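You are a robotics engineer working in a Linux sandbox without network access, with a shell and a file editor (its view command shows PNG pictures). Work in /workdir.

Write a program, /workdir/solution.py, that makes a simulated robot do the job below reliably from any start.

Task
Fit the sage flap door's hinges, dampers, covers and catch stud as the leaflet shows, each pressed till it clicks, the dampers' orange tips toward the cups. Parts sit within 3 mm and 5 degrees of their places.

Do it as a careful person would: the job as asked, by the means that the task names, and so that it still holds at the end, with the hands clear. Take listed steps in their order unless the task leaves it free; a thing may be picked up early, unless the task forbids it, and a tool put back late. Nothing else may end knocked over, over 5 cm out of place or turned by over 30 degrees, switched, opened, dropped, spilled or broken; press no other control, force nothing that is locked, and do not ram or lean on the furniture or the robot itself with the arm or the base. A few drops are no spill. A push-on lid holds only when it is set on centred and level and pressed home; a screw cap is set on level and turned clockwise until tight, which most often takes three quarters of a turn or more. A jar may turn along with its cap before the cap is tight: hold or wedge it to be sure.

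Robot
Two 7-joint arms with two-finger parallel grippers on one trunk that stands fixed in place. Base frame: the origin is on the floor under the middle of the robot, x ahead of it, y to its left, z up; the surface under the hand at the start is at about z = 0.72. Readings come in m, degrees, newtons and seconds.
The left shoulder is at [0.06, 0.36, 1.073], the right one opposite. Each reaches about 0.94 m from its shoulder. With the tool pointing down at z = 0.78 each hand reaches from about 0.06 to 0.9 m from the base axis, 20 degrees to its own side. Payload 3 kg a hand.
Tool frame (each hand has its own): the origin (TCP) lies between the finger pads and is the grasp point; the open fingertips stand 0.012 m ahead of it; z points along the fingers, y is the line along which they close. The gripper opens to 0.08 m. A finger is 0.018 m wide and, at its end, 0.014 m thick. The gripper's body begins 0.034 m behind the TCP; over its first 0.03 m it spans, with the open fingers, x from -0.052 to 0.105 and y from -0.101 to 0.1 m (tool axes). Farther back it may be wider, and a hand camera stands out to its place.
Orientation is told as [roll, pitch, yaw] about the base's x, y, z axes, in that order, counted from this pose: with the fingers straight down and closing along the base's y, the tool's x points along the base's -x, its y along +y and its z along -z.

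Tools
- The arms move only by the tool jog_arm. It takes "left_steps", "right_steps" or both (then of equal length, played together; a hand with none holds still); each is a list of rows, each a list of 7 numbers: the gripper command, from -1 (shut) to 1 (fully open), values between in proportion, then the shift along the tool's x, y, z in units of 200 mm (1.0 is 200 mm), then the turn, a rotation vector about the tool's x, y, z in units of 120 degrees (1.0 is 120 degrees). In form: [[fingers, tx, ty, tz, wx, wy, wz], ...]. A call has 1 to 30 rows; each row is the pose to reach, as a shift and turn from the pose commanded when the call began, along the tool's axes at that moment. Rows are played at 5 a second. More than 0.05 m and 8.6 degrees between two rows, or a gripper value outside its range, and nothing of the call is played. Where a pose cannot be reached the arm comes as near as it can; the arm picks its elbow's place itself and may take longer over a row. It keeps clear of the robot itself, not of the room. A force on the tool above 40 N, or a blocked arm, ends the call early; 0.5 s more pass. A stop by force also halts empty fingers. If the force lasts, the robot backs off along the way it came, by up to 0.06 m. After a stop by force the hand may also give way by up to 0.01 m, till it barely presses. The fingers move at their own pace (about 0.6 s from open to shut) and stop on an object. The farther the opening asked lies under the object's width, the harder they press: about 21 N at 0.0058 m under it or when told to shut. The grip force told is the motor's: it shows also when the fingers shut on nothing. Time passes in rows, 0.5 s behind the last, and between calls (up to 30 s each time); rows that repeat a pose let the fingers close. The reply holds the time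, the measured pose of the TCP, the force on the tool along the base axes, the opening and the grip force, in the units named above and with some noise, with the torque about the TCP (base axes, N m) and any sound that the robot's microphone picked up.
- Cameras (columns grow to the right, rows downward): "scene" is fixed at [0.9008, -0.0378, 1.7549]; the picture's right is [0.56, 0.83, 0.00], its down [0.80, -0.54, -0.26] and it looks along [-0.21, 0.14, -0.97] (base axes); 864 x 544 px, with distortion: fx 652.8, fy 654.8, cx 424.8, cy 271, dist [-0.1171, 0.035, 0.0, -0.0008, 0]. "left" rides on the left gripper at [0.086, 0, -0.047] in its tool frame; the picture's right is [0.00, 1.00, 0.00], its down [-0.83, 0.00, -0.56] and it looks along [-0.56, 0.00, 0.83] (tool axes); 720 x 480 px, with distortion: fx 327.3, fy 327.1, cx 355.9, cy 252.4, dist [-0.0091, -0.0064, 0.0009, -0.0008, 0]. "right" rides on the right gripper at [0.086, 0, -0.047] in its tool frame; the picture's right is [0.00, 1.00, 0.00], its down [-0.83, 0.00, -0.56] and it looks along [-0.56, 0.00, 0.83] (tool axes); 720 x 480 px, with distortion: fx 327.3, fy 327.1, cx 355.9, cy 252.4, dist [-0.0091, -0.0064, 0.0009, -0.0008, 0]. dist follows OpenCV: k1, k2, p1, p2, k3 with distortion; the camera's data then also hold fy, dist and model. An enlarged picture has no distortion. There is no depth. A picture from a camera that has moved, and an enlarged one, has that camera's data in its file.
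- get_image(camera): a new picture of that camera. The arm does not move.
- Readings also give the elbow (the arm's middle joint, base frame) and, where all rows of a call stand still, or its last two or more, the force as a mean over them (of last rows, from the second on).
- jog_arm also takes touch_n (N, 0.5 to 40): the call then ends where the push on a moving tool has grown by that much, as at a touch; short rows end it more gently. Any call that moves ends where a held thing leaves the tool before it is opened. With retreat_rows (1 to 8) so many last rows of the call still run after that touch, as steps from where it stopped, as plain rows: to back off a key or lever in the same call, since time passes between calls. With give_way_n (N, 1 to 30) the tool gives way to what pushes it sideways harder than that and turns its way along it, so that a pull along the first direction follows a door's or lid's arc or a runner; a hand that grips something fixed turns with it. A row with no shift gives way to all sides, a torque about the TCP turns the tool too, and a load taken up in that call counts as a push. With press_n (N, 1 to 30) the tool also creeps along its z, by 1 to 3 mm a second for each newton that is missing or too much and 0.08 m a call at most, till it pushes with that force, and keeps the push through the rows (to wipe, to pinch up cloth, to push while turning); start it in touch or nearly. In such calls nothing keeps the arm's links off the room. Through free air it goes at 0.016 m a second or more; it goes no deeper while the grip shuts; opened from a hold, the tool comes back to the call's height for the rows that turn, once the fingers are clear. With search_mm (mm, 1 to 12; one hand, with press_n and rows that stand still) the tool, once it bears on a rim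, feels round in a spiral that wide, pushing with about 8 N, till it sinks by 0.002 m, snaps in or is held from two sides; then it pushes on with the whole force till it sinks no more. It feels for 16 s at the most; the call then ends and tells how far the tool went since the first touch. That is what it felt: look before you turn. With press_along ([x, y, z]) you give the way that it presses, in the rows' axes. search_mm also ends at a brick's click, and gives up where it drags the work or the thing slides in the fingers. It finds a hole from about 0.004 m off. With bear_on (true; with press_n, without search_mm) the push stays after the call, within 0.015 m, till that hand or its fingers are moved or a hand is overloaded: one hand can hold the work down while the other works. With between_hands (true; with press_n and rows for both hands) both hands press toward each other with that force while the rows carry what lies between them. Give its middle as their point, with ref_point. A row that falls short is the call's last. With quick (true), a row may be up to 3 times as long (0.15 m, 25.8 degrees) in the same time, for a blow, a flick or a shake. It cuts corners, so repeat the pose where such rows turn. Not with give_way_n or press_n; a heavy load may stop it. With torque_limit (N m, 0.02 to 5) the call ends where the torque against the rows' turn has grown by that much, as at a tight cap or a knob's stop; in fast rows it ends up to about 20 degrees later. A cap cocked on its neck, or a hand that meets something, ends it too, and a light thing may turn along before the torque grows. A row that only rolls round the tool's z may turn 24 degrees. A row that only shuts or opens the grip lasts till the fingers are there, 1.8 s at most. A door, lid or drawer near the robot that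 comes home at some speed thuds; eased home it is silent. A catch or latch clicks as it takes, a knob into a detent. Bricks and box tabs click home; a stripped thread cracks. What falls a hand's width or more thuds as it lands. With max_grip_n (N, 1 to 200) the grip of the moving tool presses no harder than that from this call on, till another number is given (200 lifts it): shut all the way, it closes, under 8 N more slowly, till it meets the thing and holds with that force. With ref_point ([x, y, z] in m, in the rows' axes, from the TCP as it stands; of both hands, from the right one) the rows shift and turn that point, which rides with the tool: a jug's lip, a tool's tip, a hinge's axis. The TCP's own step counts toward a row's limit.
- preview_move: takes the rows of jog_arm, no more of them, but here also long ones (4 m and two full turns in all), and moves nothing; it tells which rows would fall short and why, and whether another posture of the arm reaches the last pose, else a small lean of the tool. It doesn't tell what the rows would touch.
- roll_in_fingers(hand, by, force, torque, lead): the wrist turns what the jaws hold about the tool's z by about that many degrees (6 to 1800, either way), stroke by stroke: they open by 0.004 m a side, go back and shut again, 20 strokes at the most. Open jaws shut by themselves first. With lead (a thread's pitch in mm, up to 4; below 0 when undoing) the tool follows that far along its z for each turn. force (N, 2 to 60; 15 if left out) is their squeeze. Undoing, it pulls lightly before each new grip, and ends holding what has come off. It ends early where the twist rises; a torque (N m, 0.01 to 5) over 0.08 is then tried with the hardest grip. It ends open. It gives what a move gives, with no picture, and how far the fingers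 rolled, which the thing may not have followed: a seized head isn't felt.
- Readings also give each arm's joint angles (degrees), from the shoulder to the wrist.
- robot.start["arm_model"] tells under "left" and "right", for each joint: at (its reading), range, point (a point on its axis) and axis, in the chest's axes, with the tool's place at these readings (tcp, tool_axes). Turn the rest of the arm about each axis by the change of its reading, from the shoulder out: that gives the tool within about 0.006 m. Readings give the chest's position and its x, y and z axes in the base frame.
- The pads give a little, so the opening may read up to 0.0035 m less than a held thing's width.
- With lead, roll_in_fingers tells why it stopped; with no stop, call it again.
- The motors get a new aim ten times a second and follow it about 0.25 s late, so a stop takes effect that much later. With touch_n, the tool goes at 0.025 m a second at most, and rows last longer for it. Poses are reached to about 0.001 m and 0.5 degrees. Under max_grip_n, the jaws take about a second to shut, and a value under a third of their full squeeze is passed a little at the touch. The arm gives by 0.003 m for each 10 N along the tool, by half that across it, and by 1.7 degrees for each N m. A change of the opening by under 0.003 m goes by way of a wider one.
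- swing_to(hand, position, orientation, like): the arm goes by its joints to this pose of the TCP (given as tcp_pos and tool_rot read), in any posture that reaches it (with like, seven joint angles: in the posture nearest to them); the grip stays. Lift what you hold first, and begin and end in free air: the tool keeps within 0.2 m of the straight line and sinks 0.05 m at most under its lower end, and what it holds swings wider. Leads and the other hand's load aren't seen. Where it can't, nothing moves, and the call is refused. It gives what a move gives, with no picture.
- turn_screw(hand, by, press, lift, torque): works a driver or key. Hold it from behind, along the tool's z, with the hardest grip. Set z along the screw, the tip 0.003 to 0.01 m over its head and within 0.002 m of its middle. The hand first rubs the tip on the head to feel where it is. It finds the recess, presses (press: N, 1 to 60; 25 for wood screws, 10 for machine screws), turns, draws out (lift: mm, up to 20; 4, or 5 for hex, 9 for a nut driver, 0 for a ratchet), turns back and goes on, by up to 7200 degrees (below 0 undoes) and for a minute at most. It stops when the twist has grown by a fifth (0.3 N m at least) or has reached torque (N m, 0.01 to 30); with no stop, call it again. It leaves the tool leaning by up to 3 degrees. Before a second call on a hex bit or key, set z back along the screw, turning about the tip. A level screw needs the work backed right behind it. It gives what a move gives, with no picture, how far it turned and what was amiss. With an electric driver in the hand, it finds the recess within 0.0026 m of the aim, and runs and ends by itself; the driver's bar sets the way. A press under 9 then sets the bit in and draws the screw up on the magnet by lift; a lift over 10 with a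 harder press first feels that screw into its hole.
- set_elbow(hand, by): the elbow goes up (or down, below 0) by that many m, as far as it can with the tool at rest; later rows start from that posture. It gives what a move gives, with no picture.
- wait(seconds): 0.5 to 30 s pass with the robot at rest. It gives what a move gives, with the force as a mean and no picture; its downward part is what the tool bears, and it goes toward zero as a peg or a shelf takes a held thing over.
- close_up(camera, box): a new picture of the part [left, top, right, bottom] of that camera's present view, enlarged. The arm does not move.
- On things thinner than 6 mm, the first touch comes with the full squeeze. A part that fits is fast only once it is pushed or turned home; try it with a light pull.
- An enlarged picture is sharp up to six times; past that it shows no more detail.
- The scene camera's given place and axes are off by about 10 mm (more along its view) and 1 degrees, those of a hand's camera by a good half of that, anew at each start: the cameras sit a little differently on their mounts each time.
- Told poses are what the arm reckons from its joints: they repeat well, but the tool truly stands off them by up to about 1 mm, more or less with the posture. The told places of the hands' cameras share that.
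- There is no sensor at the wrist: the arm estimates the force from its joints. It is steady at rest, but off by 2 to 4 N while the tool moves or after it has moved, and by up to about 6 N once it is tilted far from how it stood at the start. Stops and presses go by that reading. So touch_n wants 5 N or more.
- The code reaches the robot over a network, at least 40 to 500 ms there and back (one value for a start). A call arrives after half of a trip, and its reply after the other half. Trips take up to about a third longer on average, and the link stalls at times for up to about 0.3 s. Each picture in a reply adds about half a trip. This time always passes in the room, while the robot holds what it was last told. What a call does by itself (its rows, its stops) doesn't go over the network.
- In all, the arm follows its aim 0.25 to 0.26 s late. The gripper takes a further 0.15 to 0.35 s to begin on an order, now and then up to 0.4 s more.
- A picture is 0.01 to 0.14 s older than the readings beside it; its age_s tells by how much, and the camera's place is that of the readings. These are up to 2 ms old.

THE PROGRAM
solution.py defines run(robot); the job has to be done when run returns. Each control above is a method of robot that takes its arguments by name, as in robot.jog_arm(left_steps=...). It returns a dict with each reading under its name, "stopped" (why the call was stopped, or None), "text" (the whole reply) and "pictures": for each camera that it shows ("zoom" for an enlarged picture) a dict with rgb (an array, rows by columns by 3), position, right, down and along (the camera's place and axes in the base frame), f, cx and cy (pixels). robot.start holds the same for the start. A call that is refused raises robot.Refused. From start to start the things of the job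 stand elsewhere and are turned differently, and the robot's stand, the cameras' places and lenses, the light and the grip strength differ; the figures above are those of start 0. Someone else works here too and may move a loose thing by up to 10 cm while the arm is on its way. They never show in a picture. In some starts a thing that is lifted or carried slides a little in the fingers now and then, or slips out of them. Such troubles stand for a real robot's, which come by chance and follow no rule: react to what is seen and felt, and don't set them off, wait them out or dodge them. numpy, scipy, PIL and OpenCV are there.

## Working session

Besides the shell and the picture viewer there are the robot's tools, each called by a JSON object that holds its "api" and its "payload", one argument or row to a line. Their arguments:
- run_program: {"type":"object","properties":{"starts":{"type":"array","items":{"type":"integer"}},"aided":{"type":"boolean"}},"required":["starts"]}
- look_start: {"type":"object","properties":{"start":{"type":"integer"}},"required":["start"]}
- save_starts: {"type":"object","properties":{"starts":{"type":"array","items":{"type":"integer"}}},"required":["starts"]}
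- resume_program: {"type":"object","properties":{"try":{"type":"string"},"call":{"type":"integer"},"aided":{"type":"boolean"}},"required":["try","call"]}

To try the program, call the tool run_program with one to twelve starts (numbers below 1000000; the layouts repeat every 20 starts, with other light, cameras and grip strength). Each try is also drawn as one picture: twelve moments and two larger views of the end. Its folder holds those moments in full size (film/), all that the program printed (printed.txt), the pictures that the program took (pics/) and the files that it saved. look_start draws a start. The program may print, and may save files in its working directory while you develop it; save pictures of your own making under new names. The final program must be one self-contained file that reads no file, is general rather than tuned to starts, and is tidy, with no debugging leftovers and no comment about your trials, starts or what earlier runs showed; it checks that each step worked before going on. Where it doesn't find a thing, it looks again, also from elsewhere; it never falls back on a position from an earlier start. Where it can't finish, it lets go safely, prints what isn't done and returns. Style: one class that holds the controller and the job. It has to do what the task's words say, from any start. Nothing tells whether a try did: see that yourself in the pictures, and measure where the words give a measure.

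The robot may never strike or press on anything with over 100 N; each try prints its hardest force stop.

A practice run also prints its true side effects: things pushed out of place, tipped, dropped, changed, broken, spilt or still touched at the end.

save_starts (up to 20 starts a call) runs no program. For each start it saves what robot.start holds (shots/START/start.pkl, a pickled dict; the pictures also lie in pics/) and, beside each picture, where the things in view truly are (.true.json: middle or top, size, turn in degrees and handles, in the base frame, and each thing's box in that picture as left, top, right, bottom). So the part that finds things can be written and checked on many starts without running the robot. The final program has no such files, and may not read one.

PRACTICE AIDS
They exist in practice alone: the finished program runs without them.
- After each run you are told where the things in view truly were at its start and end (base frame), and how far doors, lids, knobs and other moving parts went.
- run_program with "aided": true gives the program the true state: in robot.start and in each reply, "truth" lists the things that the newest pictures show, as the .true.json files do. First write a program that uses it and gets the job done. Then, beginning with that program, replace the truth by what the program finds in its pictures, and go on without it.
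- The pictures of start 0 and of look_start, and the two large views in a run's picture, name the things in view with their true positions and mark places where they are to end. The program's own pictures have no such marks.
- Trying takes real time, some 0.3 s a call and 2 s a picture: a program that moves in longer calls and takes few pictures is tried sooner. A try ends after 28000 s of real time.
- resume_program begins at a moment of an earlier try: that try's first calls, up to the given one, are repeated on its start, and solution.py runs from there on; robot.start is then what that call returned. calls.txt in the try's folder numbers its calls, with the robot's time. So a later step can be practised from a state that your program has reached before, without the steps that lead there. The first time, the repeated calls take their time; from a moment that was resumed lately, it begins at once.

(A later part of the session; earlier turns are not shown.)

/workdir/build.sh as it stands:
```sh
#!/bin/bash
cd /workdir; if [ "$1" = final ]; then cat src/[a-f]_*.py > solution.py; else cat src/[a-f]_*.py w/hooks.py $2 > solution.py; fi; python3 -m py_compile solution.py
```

```bash
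cd /workdir && cat src/c_find.py
```

```text
# ---------------------------------------------------------------- finding things

def tints(rgb, blur=1.0):
    """Logarithms of red over green, of blue over green, and of green."""
    red, green, blue = cv2.split(np.log(cv2.GaussianBlur(rgb.astype(np.float32), (0, 0), blur) + 4))
    return red - green, blue - green, green


def millimetre(view):
    """Pixels to the millimetre on the bench."""
    return MM * scale(view, ground(view, view.size / 2, BENCH_Z))


def smoothed(mask, size, *steps):
    """The mask after these morphological steps with a round brush that many pixels wide."""
    brush = cv2.getStructuringElement(cv2.MORPH_ELLIPSE, (2 * int(size / 2) + 1,) * 2)
    mask = mask.astype(np.uint8)
    for step in steps:
        mask = cv2.morphologyEx(mask, step, brush)
    return mask > 0


def patches(view, mask, height):
    """The outlines of the mask's patches on a level plane, the largest first."""
    found = cv2.findContours(mask.astype(np.uint8), cv2.RETR_EXTERNAL, cv2.CHAIN_APPROX_SIMPLE)[0]
    return [np.float32(ground(view, contour[:, 0], height)[:, :2])
            for contour in sorted(found, key=cv2.contourArea, reverse=True)]


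def rectangle(rim):
    """Middle, length, width and the long side's direction of the least rectangle round a rim."""
    middle, (length, width), yaw = cv2.minAreaRect(rim / MM)
    if length < width:
        length, width, yaw = width, length, yaw + 90
    return np.array(middle) * MM, length * MM, width * MM, yaw


def polygon(rim, tolerance):
    """The corners of a convex figure that keeps within tolerance (m) of a rim's hull."""
    return cv2.approxPolyDP(cv2.convexHull(rim), tolerance, True)[:, 0]


def depth_in(rim, point):
    """How far a point lies inside a rim."""
    return cv2.pointPolygonTest(rim, (float(point[0]), float(point[1])), True)


def hull_mask(view, rim, height):
    mask = np.zeros(view.rgb.shape[:2], np.uint8)
    pixels = project(view, np.c_[rim, np.full(len(rim), height)])
    return cv2.fillConvexPoly(mask, cv2.convexHull(np.int32(pixels)), 1) > 0


def sampled(view, mask, points):
    pixels = np.clip(project(view, points), 0, view.size - 1).astype(int)
    return mask[pixels[..., 1], pixels[..., 0]]


def door_tint(view, door):
    """The tints of the door's face, which tell the colour cast of a camera."""
    points = apply(door, disc(0.07, 0.005))
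    points = points[inside(view, project(view, points))]
    return np.array([np.median(sampled(view, plane, points)) for plane in tints(view.rgb)])


def colours(view, tint):
    """Masks of the colours in a view of the bench, judged against the wood's own colour."""
    shown, planes = view.rgb[..., 0] > 0, tints(view.rgb)
    wood = tint + [0.40, -0.08, -0.07]
    woody = shown & (np.abs(planes[0] - wood[0]) < 0.08) & (np.abs(planes[1] - wood[1]) < 0.1)
    red, blue, light = (plane - np.float32(np.median(plane[woody]) if woody.any() else guess)
                        for plane, guess in zip(planes, wood))
    green = (red + blue < -0.17) & (red < -0.15)
    gaudy = green | (blue - red > 0.8)
    grey, brass = shown & ~gaudy & (blue - red > 0.28), shown & ~gaudy & (blue < -0.27)
    return SimpleNamespace(
        gaudy=gaudy, grey=grey, brass=brass, orange=red > 0.17,
        wood=shown & ~green & ~brass & (blue - red < 0.15), white=grey & (light > 0.05),
        pale=shown & (blue > 0.08) & (light > -0.7), slate=grey & (light > -1.4) & (light < 0.2),
        black=grey & (light < -0.7) | shown & (light < -1.1), mm=millimetre(view))


def find_door(view, done):
    """The pose of the door with these sites done, from its green face and its holes, or None."""
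    red, blue, _ = tints(view.rgb)
    green = (red + blue < -0.27) & (red < 0.06) & (blue - red > -0.42)
    face = smoothed(green, 8 * millimetre(view), cv2.MORPH_OPEN, cv2.MORPH_CLOSE)
    for rim in patches(view, face, DOOR_Z)[:3]:
        middle, length, width, yaw = rectangle(rim)
        if 0.32 < length < 0.41 and 0.15 < width < 0.23:
            guesses = [pose([*middle, DOOR_Z], yaw=yaw + turn) for turn in (0, 180)]
            mark, at = best_fit([crop(view, corners(DOOR, guesses[0]), 0.07)],
                                merged(door_with(np.eye(4), done)), guesses,
                                firmness((20, 20, 30), (1, 1, 3)), (12, 8, 5, 3.5, 2.5, 1.8))
            if mark > 0.35:
                return at
    return None


def laid_flat(view, door):
    """The level pose, at the door's known height, that shows at the same place in the view."""
    return pose(ground(view, project(view, door[:3, 3]), DOOR_Z), yaw=yaw_of(door))


def find_door_near(view, door):
    """Mark and pose of the bare door in a wide view from a hand, given roughly where it lies."""
    plan = plan_view([view], door[:3, 3], 0.3, MM)
    guesses = [shifted(turned(door, turn), rise * MM * UP)
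               for turn in (-2, 0, 2) for rise in range(-20, 21, 10)]
    ranked = scan([plan], DOOR, guesses, disc(0.09, 0.004), 0.004)
    return best_fit([view], DOOR, leading(ranked, 6, 0.004), firmness((10, 10, 10), (1, 1, 2)),
                    (12, 8, 5, 3, 2, 1.4))


def find_bench(view, hue, door):
    """The convex rim of the wooden top that the door lies on."""
    top = smoothed(hue.wood | silhouette(view, [(DOOR, door)], 0.03), 4 * hue.mm, cv2.MORPH_CLOSE)
    top = smoothed(top, 20 * hue.mm, cv2.MORPH_OPEN)
    _, labels = cv2.connectedComponents(top.astype(np.uint8))
    column, row = project(view, door[:3, 3]).astype(int)
    rim = patches(view, labels == labels[row, column], BENCH_Z)[0]
    return polygon(rim, 0.004)


def sides(rim):
    """Middle, length and direction of each side of a polygon."""
    return [((a + b) / 2, norm(b - a), np.degrees(np.arctan2(*(b - a)[::-1])))
            for a, b in zip(rim, np.roll(rim, -1, 0))]


def find_leaflet(view, hue):
    """The pose of the leaflet's stand, or None."""
    paper = smoothed(hue.white, 4 * hue.mm, cv2.MORPH_OPEN)
    rims = patches(view, smoothed(paper, 12 * hue.mm, cv2.MORPH_CLOSE), BENCH_Z)
    guesses = [pose([*middle, BENCH_Z], yaw=yaw) for rim in rims[:5]
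               for middle, length, yaw in sides(polygon(rim, 0.02)) if abs(length - 0.42) < 0.05]
    mark, at = best_fit([view], LEAFLET, guesses, firmness((15, 15, 2), (0.5, 0.5, 3)),
                        (16, 10, 6, 4))
    return at if mark > 0.4 else None


def find_rack(view, hue, door, bench):
    """The pose of the hinges' rack, which stands square to the bench near the door, or None."""
    ranked, shifts = [], disc(0.42, 0.004)
    for yaw in {round(yaw + turn) % 360 for _, length, yaw in sides(bench) if length > 0.3
                for turn in range(0, 360, 90)}:
        at = pose([*door[:2, 3], RACK_Z], yaw=yaw)
        wooden = sampled(view, hue.wood, corners(RACK, at)[4:8] + shifts[:, None]).sum(1) >= 3
        ranked += scan([view], RACK, [at], shifts[wooden], 0.004) if wooden.any() else []
    mark, at = best_fit([view], RACK, leading(ranked, 4, 0.004),
                        firmness((5, 5, 1), (0.2, 0.2, 1.5)), (6, 4, 2.5))
    return at if mark > 0.28 else None


def find_fixtures(view, hue, world):
    """Adds to the world what it still lacks of the bench, the leaflet and the rack."""
    if world.bench is None:
        world.bench = find_bench(view, hue, world.door)
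    if world.leaflet is None:
        world.leaflet = find_leaflet(view, hue)
    if world.rack is None:
        world.rack = find_rack(view, hue, world.door, world.bench)


def boards_of(world):
    return [(DOOR, world.door)] + ([] if world.rack is None else [(RACK, world.rack)])


def board_under(boards, points):
    """The height of what lies under each point: one of these (shape, pose) boards or the bench."""
    heights = np.full(len(points), (BENCH_Z + MAT_Z) / 2)
    for shape, at in boards:
        within = np.abs(apply(inverse(at), points)[:, :2]) < shape.corners[0].max(0)[:2]
        heights[within.all(1)] = at[2, 3]
    return heights


def in_solid(boards, point):
    """Whether a point lies within the bench or a board, away from the rims of its holes."""
    rims = np.vstack([apply(at, shape.samples[shape.samples[:, 14] < 0, :3])
                      for shape, at in boards])
    return (point[2] < board_under(boards, point[None])[0]
            and norm((rims - point)[:, :2], axis=1).min() > 0.007)


def lacks(world, kind):
    return sum(part.kind == kind for part in world.loose) < len(open_sites(world, kind))


def middle_of(kind, at):
    points = corners(SHAPES[kind], np.eye(4))
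    return apply(at, (points.min(0) + points.max(0)) / 2)


def apart(part, other):
    """The distance between the middles of two parts; infinite unless they are of one kind."""
    middles = [middle_of(one.kind, one.at)[:2] for one in (part, other)]
    return norm(middles[0] - middles[1]) if part.kind == other.kind else np.inf


def overlap(part, other):
    """Whether two parts take up much the same place on the bench."""
    bodies = [cv2.convexHull(np.float32(apply(one.at, SHAPES[one.kind].corners[0])[:, :2] / MM))
              for one in (part, other)]
    return cv2.intersectConvexConvex(*bodies)[0] > 0.3 * min(map(cv2.contourArea, bodies))


def unspun(kind, at):
    """The same pose, but for a stud without the meaningless turn about its own axis."""
    if kind != "stud":
        return at
    x, y, _ = ((1, 0, 0) if abs(at[2, 2]) > 0.9 else np.cross(UP, at[:3, 2])) @ at[:3, :3]
    return at @ pose(yaw=np.degrees(np.arctan2(y, x)))


def yaws_of(kind, rest, step):
    return [0] if kind == "stud" and rest[0] % 180 == 0 else range(0, 360, step)


def likeness(view, hue, kind, at):
    """How much the view looks like a part at that pose, from 0 to 1: by the edges, by the colours
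    of the pieces, and by whether it stands out from what is round it."""
    shape, paints = SHAPES[kind], PAINT[kind]
    part = crop(view, corners(shape, at), 0.008)
    left, top = np.rint(view.centre - part.centre).astype(int)
    window = np.s_[top:top + part.size[1], left:left + part.size[0]]
    pieces = np.full(part.rgb.shape[:2], -1, np.int16)
    middles = apply(at, [piece.mean(0) for piece in shape.corners])
    for piece in np.argsort(-norm(middles - view.pose[:3, 3], axis=1)):
        cv2.fillConvexPoly(pieces, piece_hull(part, shape.corners[piece], at), int(piece))
    pieces[silhouette(part, view.cover)] = -1
    ring = silhouette(part, [(shape, at)], 0.006) & ~silhouette(part, [(shape, at)], 0.003)
    if not ring.any() or (pieces < 0).all():
        return 0.0
    alone = min(1, 1.5 - 6 * getattr(hue, paints[0])[window][ring].mean())
    mark = agreement(part, shape, at, 0.7 * MM) * max(alone, closedness(part, shape, at))
    for paint in set(paints) - {None}:
        mask = np.isin(pieces, [piece for piece, own in enumerate(paints) if own == paint])
        if mask.sum() > 12 * hue.mm ** 2:
            share = getattr(hue, paint)[window][mask].mean()
            if paint == "brass":
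                share *= max(0, 1 - 4 * (hue.grey & hue.pale)[window][mask].mean())
            mark *= min(1, share / (0.6 if paint == paints[0] else 0.25))
    return mark


def find_kind(view, hue, free, world, kind, rests):
    """All that looks like this kind of part in the free pixels."""
    shape, step, boards = SHAPES[kind], STEPS[kind], boards_of(world)
    colour = np.float32(getattr(hue, PAINT[kind][0]) & free)
    dense = cv2.blur(colour, (round(13 * hue.mm),) * 2) > (0.25 if kind == "stud" else 0.55)
    stride = max(1, round(step / MM * hue.mm))
    pixels = stride * np.argwhere(dense[::stride, ::stride])[:, ::-1]
    guesses = [world.door @ site.seat @ pose(3 * MM * UP) for site in open_sites(world, kind)]
    guesses += [part.at for part in world.earlier if part.kind == kind]
    if kind == "hinge" and world.rack is not None:
        guesses += [world.rack @ pose(cup * MM) for cup in RACK_CUPS]
    heights = board_under(boards[:1 if kind == "hinge" else 2], ground(view, pixels, DOOR_Z + 0.01))
    for rest in rests:
        lying = resting(shape, *rest, 0)
        body = apply(lying, shape.corners[0].mean(0))
        lying = shifted(lying, body * [-1, -1, 0])
        places = ground(view, pixels, heights[:, None] + body[2])
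        places[:, 2] = heights
        cells, cell_of = np.unique(places // [0.09, 0.09, 0.005], axis=0, return_inverse=True)
        ranked = []
        for here in (places[cell_of == cell] for cell in range(len(cells))):
            ranked += scan([crop(view, here, np.ptp(corners(shape, lying)) + 0.01)], shape,
                           [pose(here.mean(0), yaw=yaw) @ lying
                            for yaw in yaws_of(kind, rest, 8 if kind == "hinge" else 12)],
                           here - here.mean(0), step)
        guesses += leading(ranked, 20 if rest == RESTS[kind][0] else 8, step)
    found = []
    for guess in guesses:
        at = fit([crop(view, corners(shape, guess), 0.012)], shape, guess,
                 firmness((3, 3, 1.5), (3, 3, 6)), (3, 2, 1.4, 1))
        part = SimpleNamespace(kind=kind, at=at)
        doubts = sum(apart(part, other) < 0.008 for other in world.refuted)
        part.mark = likeness(view, hue, kind, at) * 0.7 ** doubts
        if at[2, 3] > board_under(boards, at[None, :3, 3])[0] - 0.003:
            found.append(part)
    return found


def find_closely(views, world, part):
    """The mark and the pose of a part near the place where it seems to be, in views from several
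    sides. Where no steady way to lie fits well, it may be leaning on something."""
    kind, shape, step, boards = part.kind, SHAPES[part.kind], STEPS[part.kind], boards_of(world)
    heights = board_under(boards, corners(shape, part.at))
    levels = np.arange(heights.min() - 0.008, heights.max() + 0.007, 1.5 * step)
    place = np.r_[middle_of(kind, part.at)[:2], levels.mean()]
    shifts = np.vstack([disc(6 * step, step) + (level - place[2]) * UP for level in levels])
    things = fixtures(world) + door_with(world.door, world.done)
    covered = [new_view(view.rgb, view.f, view.centre, view.pose, view.cover + things)
               for view in views]
    for rests, count in ((RESTS[kind], 12), (RESTS[kind] + LEANS[kind], 24)):
        guesses = [pose(place, yaw=yaw) @ resting(shape, *rest, 0)
                   for rest in rests for yaw in yaws_of(kind, rest, 15)]
        guesses = [part.at] + leading(scan(views, shape, guesses, shifts, step), count, step)
        mark, at = best_fit(covered, shape, guesses, firmness((6, 6, 8), (10, 10, 10)),
                            (5, 3.5, 2.5, 1.8, 1.3, 1))
        if kind == "stud" and in_solid(boards, apply(at, shape.corners[1].mean(0))):
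            at = at @ pose(11 * MM * UP, roll=180)  # its head looks the same from both sides
        mark *= corners(shape, at)[:, 2].min() > BENCH_Z - 0.004
        if mark > 0.55:
            break
    return mark, unspun(kind, at)


def find_clutter(view, hue, bench, free):
    """The rims of the light, green or blue things, other than specks, in the free pixels."""
    things = smoothed((hue.white | hue.gaudy) & free, 3 * hue.mm, cv2.MORPH_OPEN)
    rims = patches(view, smoothed(things, 8 * hue.mm, cv2.MORPH_CLOSE), BENCH_Z)
    return [cv2.convexHull(rim)[:, 0] for rim in rims
            if rectangle(rim)[1] > 0.03 and depth_in(bench, rectangle(rim)[0]) > 0.02]


def sightings(view, hue, world, thorough):
    """Yields what looks like the parts that the world still lacks in a plan view, the likeliest
    first; also notes the clutter. A thorough search takes in odd ways to lie and faint signs."""
    leaflet = [thing for thing in fixtures(world) if thing[0] is LEAFLET]
    known = silhouette(view, leaflet + door_with(world.door, world.done)[1:], 0.003)
    free = hull_mask(view, world.bench, BENCH_Z) & ~known & (view.rgb[..., 0] > 0)
    reach = np.any([hull_mask(view, (shoulder + disc(0.93, 0.05))[:, :2], BENCH_Z)
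                    for shoulder in SHOULDERS.values()], axis=0)

    def search(*kinds):
        found = [part for kind in kinds if lacks(world, kind) for part in find_kind(
            view, hue, free & reach, world, kind, RESTS[kind][:None if thorough else USUAL[kind]])]
        tried = []
        for part in sorted(found, key=lambda entry: -entry.mark):
            alike = [other for other in tried if other.kind == part.kind]
            if (lacks(world, part.kind) and part.mark > (0.1 if thorough else 0.22)
                    and len(alike) < 5 and all(apart(part, other) > 0.01 for other in alike)
                    and not any(overlap(part, other) for other in world.loose)):
                tried.append(part)
                yield part

    yield from search("hinge")
    free &= ~silhouette(view, loose_things(world.loose), 0.003)
    world.clutter = world.clutter or find_clutter(
        view, hue, world.bench, free & ~silhouette(view, [(DOOR, world.door)], 0.004))
    for rim in world.clutter:
        if rectangle(rim)[1] > 0.06:
            free &= ~hull_mask(view, rim, BENCH_Z)
    yield from search("damper", "cover", "stud")
```

```bash
cd /workdir && cat w/x8.py; ./build.sh dev w/x8.py
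```

```text
import warnings; warnings.simplefilter('ignore')
def run(robot):
    t=time.time(); f=DoorFitter(robot); f.troubles=(RuntimeError,robot.Refused); w=f.world
    rng=np.random.default_rng(int(abs(robot.start['left_tcp_pos'][0])*1e4+abs(robot.start['right_tcp_pos'][1])*1e4+robot.start['pictures']['scene']['f']*10))
    left=[3]; travel=f.travel
    def tr(hand,goal):
        if f.load and f.load.hand==hand and left[0] and goal[2,3]<0.88 and gap(f.tool(hand),goal)[0]>0.05 and f.tool(hand)[2,3]<0.88 and rng.random()<0.3:
            left[0]-=1; way=[T for leg in f.route(hand,goal) for T in leg]; k=rng.integers(1,len(way)); load=f.load
            f.follow(hand,way[:k]); f.load=None; f.openings[hand]=load.grasp.width+0.012; f.play({hand:way[k:k+4]}); f.rise(hand,0.03); f.load=load
            print('%.0f DROP'%f.readings['time_s'],load.part.kind,end=' '); f.set_fingers(hand,0)
        travel(hand,goal)
    f.travel=tr
    try: f.work()
    except Exception: print(traceback.format_exc()[-900:])
    print('clicks',f.clicks,'real %.0fs cpu %.0fs'%(time.time()-t,time.process_time()))
```

{"api": "run_program", "payload": {
  "starts": [241,243,244,248,249,253,254,257]
}}

```text
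start 241: the program ran to its end; ended at 681 s after 335 calls; force stops 0; side effects: none; picture: runs/044_start241/film.png
truly, at the start (base frame, m): sage flap door middle [0.51, -0.116, 0.731], turned -91.0 degrees; soft-close damper middle [0.293, -0.156, 0.731], turned -7.0 degrees; arm cover middle [0.331, -0.318, 0.727], turned -61.0 degrees; press-in hinge middle [0.541, 0.155, 0.746], turned -90.0 degrees; soft-close damper middle [0.306, 0.033, 0.731], turned 85.0 degrees; arm cover middle [0.373, 0.07, 0.729], turned 32.0 degrees; catch stud middle [0.25, 0.064, 0.73], turned 59.0 degrees; black leakage switch middle [0.775, -0.44, 0.761], turned -90.0 degrees; yellow socket breaker middle [0.664, -0.505, 0.761], turned -90.0 degrees; flap door leaflet middle [0.785, -0.034, 0.794], turned -88.0 degrees; surge cartridge middle [0.535, -0.495, 0.732], turned -90.0 degrees; surge protector base middle [0.775, -0.5, 0.749], turned -90.0 degrees; green light breaker middle [0.664, -0.555, 0.761], turned -90.0 degrees; red main switch middle [0.775, -0.56, 0.761], turned -90.0 degrees; purple hob breaker middle [0.664, -0.605, 0.761], turned -90.0 degrees; green earth bar middle [0.523, -0.58, 0.731], turned -90.0 degrees
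truly, at the end (base frame, m): sage flap door middle [0.51, -0.116, 0.731], turned -91.0 degrees; press-in hinge middle [0.608, -0.232, 0.749], turned -90.0 degrees; soft-close damper middle [0.594, -0.232, 0.768], turned -90.0 degrees; arm cover middle [0.637, -0.003, 0.762], turned -91.0 degrees; press-in hinge middle [0.61, -0.002, 0.749], turned -91.0 degrees; soft-close damper middle [0.597, -0.002, 0.768], turned -91.0 degrees; arm cover middle [0.634, -0.232, 0.762], turned 89.0 degrees; catch stud middle [0.448, -0.115, 0.741], turned 58.0 degrees; blue neutral bar middle [0.523, -0.68, 0.731], turned -90.0 degrees; green earth bar middle [0.523, -0.58, 0.731], turned -90.0 degrees
302 DROP hinge Setback: the hinge slipped out of the fingers.
All parts are fitted.
clicks 7 real 681s cpu 113s

start 243: the program ran to its end; ended at 690 s after 347 calls; force stops 0; side effects: none; picture: runs/044_start243/film.png
truly, at the start (base frame, m): sage flap door middle [0.634, -0.02, 0.731], turned -37.0 degrees; press-in hinge middle [0.393, 0.117, 0.746], turned -45.0 degrees; soft-close damper middle [0.287, 0.048, 0.731], turned -165.0 degrees; arm cover middle [0.484, -0.123, 0.727], turned 47.0 degrees; press-in hinge middle [0.485, 0.209, 0.746], turned -45.0 degrees; soft-close damper middle [0.434, -0.076, 0.731], turned -2.0 degrees; arm cover middle [0.618, -0.243, 0.727], turned 67.0 degrees; catch stud middle [0.522, -0.159, 0.73], turned 15.0 degrees
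truly, at the end (base frame, m): sage flap door middle [0.634, -0.019, 0.731], turned -37.0 degrees; press-in hinge middle [0.603, 0.13, 0.749], turned -37.0 degrees; soft-close damper middle [0.778, -0.021, 0.768], turned -37.0 degrees; arm cover middle [0.619, 0.151, 0.762], turned -37.0 degrees; press-in hinge middle [0.786, -0.01, 0.749], turned -37.0 degrees; soft-close damper middle [0.595, 0.119, 0.768], turned -37.0 degrees; arm cover middle [0.802, 0.011, 0.762], turned 143.0 degrees; catch stud middle [0.597, -0.068, 0.741], turned 7.0 degrees
Setback: the damper slipped out of the fingers.
All parts are fitted.
clicks 7 real 679s cpu 106s

start 244: the program ran to its end; ended at 1362 s after 561 calls; force stops 0; side effects: none; picture: runs/044_start244/film.png
truly, at the start (base frame, m): sage flap door middle [0.621, 0.02, 0.731], turned -42.0 degrees; press-in hinge middle [0.313, 0.065, 0.738], turned 4.0 degrees; soft-close damper middle [0.457, -0.031, 0.731], turned 175.0 degrees; arm cover middle [0.419, -0.071, 0.727], turned -116.0 degrees; press-in hinge middle [0.45, 0.244, 0.746], turned -45.0 degrees; soft-close damper middle [0.541, -0.124, 0.731], turned 6.0 degrees; arm cover middle [0.585, -0.208, 0.727], turned -2.0 degrees; catch stud middle [0.473, -0.092, 0.73], turned 7.0 degrees; flap door leaflet middle [0.815, 0.252, 0.794], turned -48.0 degrees
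truly, at the end (base frame, m): sage flap door middle [0.62, 0.02, 0.731], turned -42.0 degrees; press-in hinge middle [0.601, 0.171, 0.749], turned -42.0 degrees; soft-close damper middle [0.763, 0.006, 0.768], turned -42.0 degrees; arm cover middle [0.619, 0.19, 0.762], turned -42.0 degrees; press-in hinge middle [0.772, 0.016, 0.749], turned -42.0 degrees; soft-close damper middle [0.592, 0.16, 0.768], turned -42.0 degrees; arm cover middle [0.789, 0.036, 0.762], turned -42.0 degrees; catch stud middle [0.578, -0.026, 0.741], turned -6.0 degrees
284 DROP hinge Setback: the hinge slipped out of the fingers.
360 DROP hinge Setback: the hinge slipped out of the fingers.
818 DROP hinge Setback: the hinge slipped out of the fingers.
Setback: the hinge slipped out of the fingers.
All parts are fitted.
clicks 7 real 1535s cpu 485s

start 248: the program ran to its end; ended at 819 s after 479 calls; force stops 0; side effects: none; picture: runs/044_start248/film.png
truly, at the start (base frame, m): sage flap door middle [0.646, 0.141, 0.731], turned -48.0 degrees; press-in hinge middle [0.393, 0.259, 0.746], turned -45.0 degrees; soft-close damper middle [0.455, 0.131, 0.731], turned 109.0 degrees; arm cover middle [0.391, 0.119, 0.727], turned -128.0 degrees; press-in hinge middle [0.485, 0.351, 0.746], turned -45.0 degrees; soft-close damper middle [0.29, 0.181, 0.731], turned -171.0 degrees; arm cover middle [0.497, 0.072, 0.727], turned -6.0 degrees; catch stud middle [0.576, 0.424, 0.73], turned -126.0 degrees
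truly, at the end (base frame, m): sage flap door middle [0.646, 0.14, 0.731], turned -48.0 degrees; press-in hinge middle [0.797, 0.121, 0.749], turned -48.0 degrees; soft-close damper middle [0.787, 0.112, 0.768], turned -48.0 degrees; arm cover middle [0.816, 0.139, 0.762], turned -48.0 degrees; press-in hinge middle [0.643, 0.292, 0.749], turned -48.0 degrees; soft-close damper middle [0.633, 0.283, 0.768], turned -48.0 degrees; arm cover middle [0.662, 0.31, 0.762], turned -48.0 degrees; catch stud middle [0.6, 0.099, 0.741], turned -114.0 degrees
216 DROP hinge Setback: the hinge slipped out of the fingers.
Setback: the damper isn't where it was seen.
413 DROP damper Setback: the damper slipped out of the fingers.
482 DROP damper Setback: the damper slipped out of the fingers.
All parts are fitted.
clicks 7 real 933s cpu 168s

start 249: the program ran to its end; ended at 889 s after 465 calls; force stops 0; side effects: none; picture: runs/044_start249/film.png
truly, at the start (base frame, m): sage flap door middle [0.536, -0.164, 0.731], turned -100.0 degrees; press-in hinge middle [0.461, 0.105, 0.746], turned -90.0 degrees; soft-close damper middle [0.352, 0.042, 0.731], turned 162.0 degrees; arm cover middle [0.352, -0.422, 0.727], turned 72.0 degrees; press-in hinge middle [0.572, 0.132, 0.738], turned -172.0 degrees; soft-close damper middle [0.341, -0.128, 0.731], turned -104.0 degrees; arm cover middle [0.356, -0.063, 0.727], turned -140.0 degrees; catch stud middle [0.374, -0.199, 0.73], turned -104.0 degrees; surge cartridge middle [0.585, -0.545, 0.732], turned -90.0 degrees; flap door leaflet middle [0.885, -0.191, 0.794], turned -97.0 degrees; yellow socket breaker middle [0.714, -0.555, 0.761], turned -90.0 degrees
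truly, at the end (base frame, m): sage flap door middle [0.537, -0.164, 0.731], turned -100.0 degrees; press-in hinge middle [0.615, -0.294, 0.749], turned -100.0 degrees; soft-close damper middle [0.602, -0.292, 0.768], turned -100.0 degrees; arm cover middle [0.641, -0.299, 0.762], turned 80.0 degrees; press-in hinge middle [0.654, -0.067, 0.749], turned -100.0 degrees; soft-close damper middle [0.64, -0.065, 0.768], turned -100.0 degrees; arm cover middle [0.68, -0.072, 0.762], turned -100.0 degrees; catch stud middle [0.476, -0.153, 0.741], turned -112.0 degrees
Setback: the hinge slipped out of the fingers.
Setback: the hinge slipped out of the fingers.
508 DROP hinge Setback: the hinge slipped out of the fingers.
Setback: the damper slipped out of the fingers.
702 DROP damper Setback: the damper slipped out of the fingers.
All parts are fitted.
clicks 7 real 974s cpu 202s

start 253: the program ran to its end; ended at 720 s after 378 calls; force stops 0; side effects: none; picture: runs/044_start253/film.png
truly, at the start (base frame, m): sage flap door middle [0.653, 0.121, 0.731], turned -43.0 degrees; press-in hinge middle [0.393, 0.259, 0.746], turned -45.0 degrees; soft-close damper middle [0.4, 0.162, 0.731], turned -56.0 degrees; arm cover middle [0.54, 0.02, 0.727], turned -174.0 degrees; press-in hinge middle [0.509, 0.407, 0.738], turned 107.0 degrees; soft-close damper middle [0.636, -0.096, 0.731], turned -117.0 degrees; arm cover middle [0.688, -0.153, 0.727], turned 140.0 degrees; catch stud middle [0.425, 0.104, 0.73], turned 14.0 degrees; surge cartridge middle [0.94, -0.113, 0.732], turned -45.0 degrees
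truly, at the end (base frame, m): sage flap door middle [0.653, 0.121, 0.731], turned -43.0 degrees; press-in hinge middle [0.637, 0.272, 0.749], turned -43.0 degrees; soft-close damper middle [0.796, 0.105, 0.768], turned -43.0 degrees; arm cover middle [0.655, 0.291, 0.762], turned 137.0 degrees; press-in hinge middle [0.805, 0.115, 0.749], turned -43.0 degrees; soft-close damper middle [0.627, 0.262, 0.768], turned -43.0 degrees; arm cover middle [0.823, 0.134, 0.762], turned -43.0 degrees; catch stud middle [0.611, 0.076, 0.741], turned 1.0 degrees
312 DROP hinge Setback: the hinge slipped out of the fingers.
446 DROP damper Setback: the damper slipped out of the fingers.
All parts are fitted.
clicks 7 real 777s cpu 156s

start 254: the program ran to its end; ended at 1155 s after 485 calls; force stops 0; side effects: none; picture: runs/044_start254/film.png
truly, at the start (base frame, m): sage flap door middle [0.616, 0.04, 0.731], turned -44.0 degrees; press-in hinge middle [0.358, 0.153, 0.746], turned -45.0 degrees; soft-close damper middle [0.367, 0.251, 0.731], turned 136.0 degrees; arm cover middle [0.56, -0.17, 0.727], turned -162.0 degrees; press-in hinge middle [0.45, 0.244, 0.746], turned -45.0 degrees; soft-close damper middle [0.616, -0.202, 0.731], turned 89.0 degrees; arm cover middle [0.496, -0.036, 0.729], turned -37.0 degrees; catch stud middle [0.534, -0.112, 0.73], turned 131.0 degrees; flap door leaflet middle [0.801, 0.236, 0.794], turned -46.0 degrees
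truly, at the end (base frame, m): sage flap door middle [0.616, 0.04, 0.731], turned -44.0 degrees; press-in hinge middle [0.602, 0.191, 0.749], turned -44.0 degrees; soft-close damper middle [0.758, 0.021, 0.768], turned -44.0 degrees; arm cover middle [0.621, 0.21, 0.762], turned 136.0 degrees; press-in hinge middle [0.768, 0.031, 0.749], turned -44.0 degrees; soft-close damper middle [0.593, 0.181, 0.768], turned -44.0 degrees; arm cover middle [0.786, 0.05, 0.762], turned 136.0 degrees; catch stud middle [0.573, -0.005, 0.741], turned 116.0 degrees
305 DROP hinge Setback: the hinge slipped out of the fingers.
435 DROP hinge Setback: the hinge slipped out of the fingers.
587 DROP hinge Setback: the hinge slipped out of the fingers.
Setback: the hinge slipped out of the fingers.
All parts are fitted.
clicks 7 real 1245s cpu 293s

start 257: the program ran to its end; ended at 1009 s after 490 calls; force stops 0; side effects: none; picture: runs/044_start257/film.png
truly, at the start (base frame, m): sage flap door middle [0.498, -0.154, 0.731], turned 90.0 degrees; press-in hinge middle [0.411, 0.155, 0.746], turned -90.0 degrees; soft-close damper middle [0.299, 0.032, 0.731], turned -98.0 degrees; arm cover middle [0.362, 0.076, 0.727], turned 172.0 degrees; press-in hinge middle [0.268, 0.12, 0.733], turned 170.0 degrees; soft-close damper middle [0.358, -0.079, 0.731], turned 3.0 degrees; arm cover middle [0.274, -0.11, 0.727], turned 14.0 degrees; catch stud middle [0.313, 0.21, 0.73], turned 140.0 degrees; surge cartridge middle [0.535, -0.495, 0.732], turned -90.0 degrees; yellow socket breaker middle [0.664, -0.505, 0.761], turned -90.0 degrees; black leakage switch middle [0.775, -0.44, 0.761], turned -90.0 degrees; green light breaker middle [0.664, -0.555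, 0.761], turned -90.0 degrees; green earth bar middle [0.523, -0.58, 0.731], turned -90.0 degrees; surge protector base middle [0.775, -0.5, 0.749], turned -90.0 degrees; flap door leaflet middle [0.831, -0.17, 0.794], turned -92.0 degrees; busbar comb middle [0.578, -0.615, 0.735], turned -90.0 degrees
truly, at the end (base frame, m): sage flap door middle [0.497, -0.154, 0.731], turned 90.0 degrees; press-in hinge middle [0.398, -0.269, 0.749], turned 90.0 degrees; soft-close damper middle [0.411, -0.039, 0.768], turned 90.0 degrees; arm cover middle [0.371, -0.039, 0.762], turned 90.0 degrees; press-in hinge middle [0.397, -0.039, 0.749], turned 90.0 degrees; soft-close damper middle [0.412, -0.269, 0.768], turned 90.0 degrees; arm cover middle [0.372, -0.269, 0.762], turned 90.0 degrees; catch stud middle [0.559, -0.153, 0.741], turned 141.0 degrees; blue neutral bar middle [0.523, -0.68, 0.731], turned -90.0 degrees; green earth bar middle [0.523, -0.58, 0.731], turned -90.0 degrees
382 DROP hinge Setback: the hinge slipped out of the fingers.
646 DROP cover Setback: the cover slipped out of the fingers.
771 DROP cover Setback: the cover slipped out of the fingers.
All parts are fitted.
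clicks 7 real 956s cpu 150s
```

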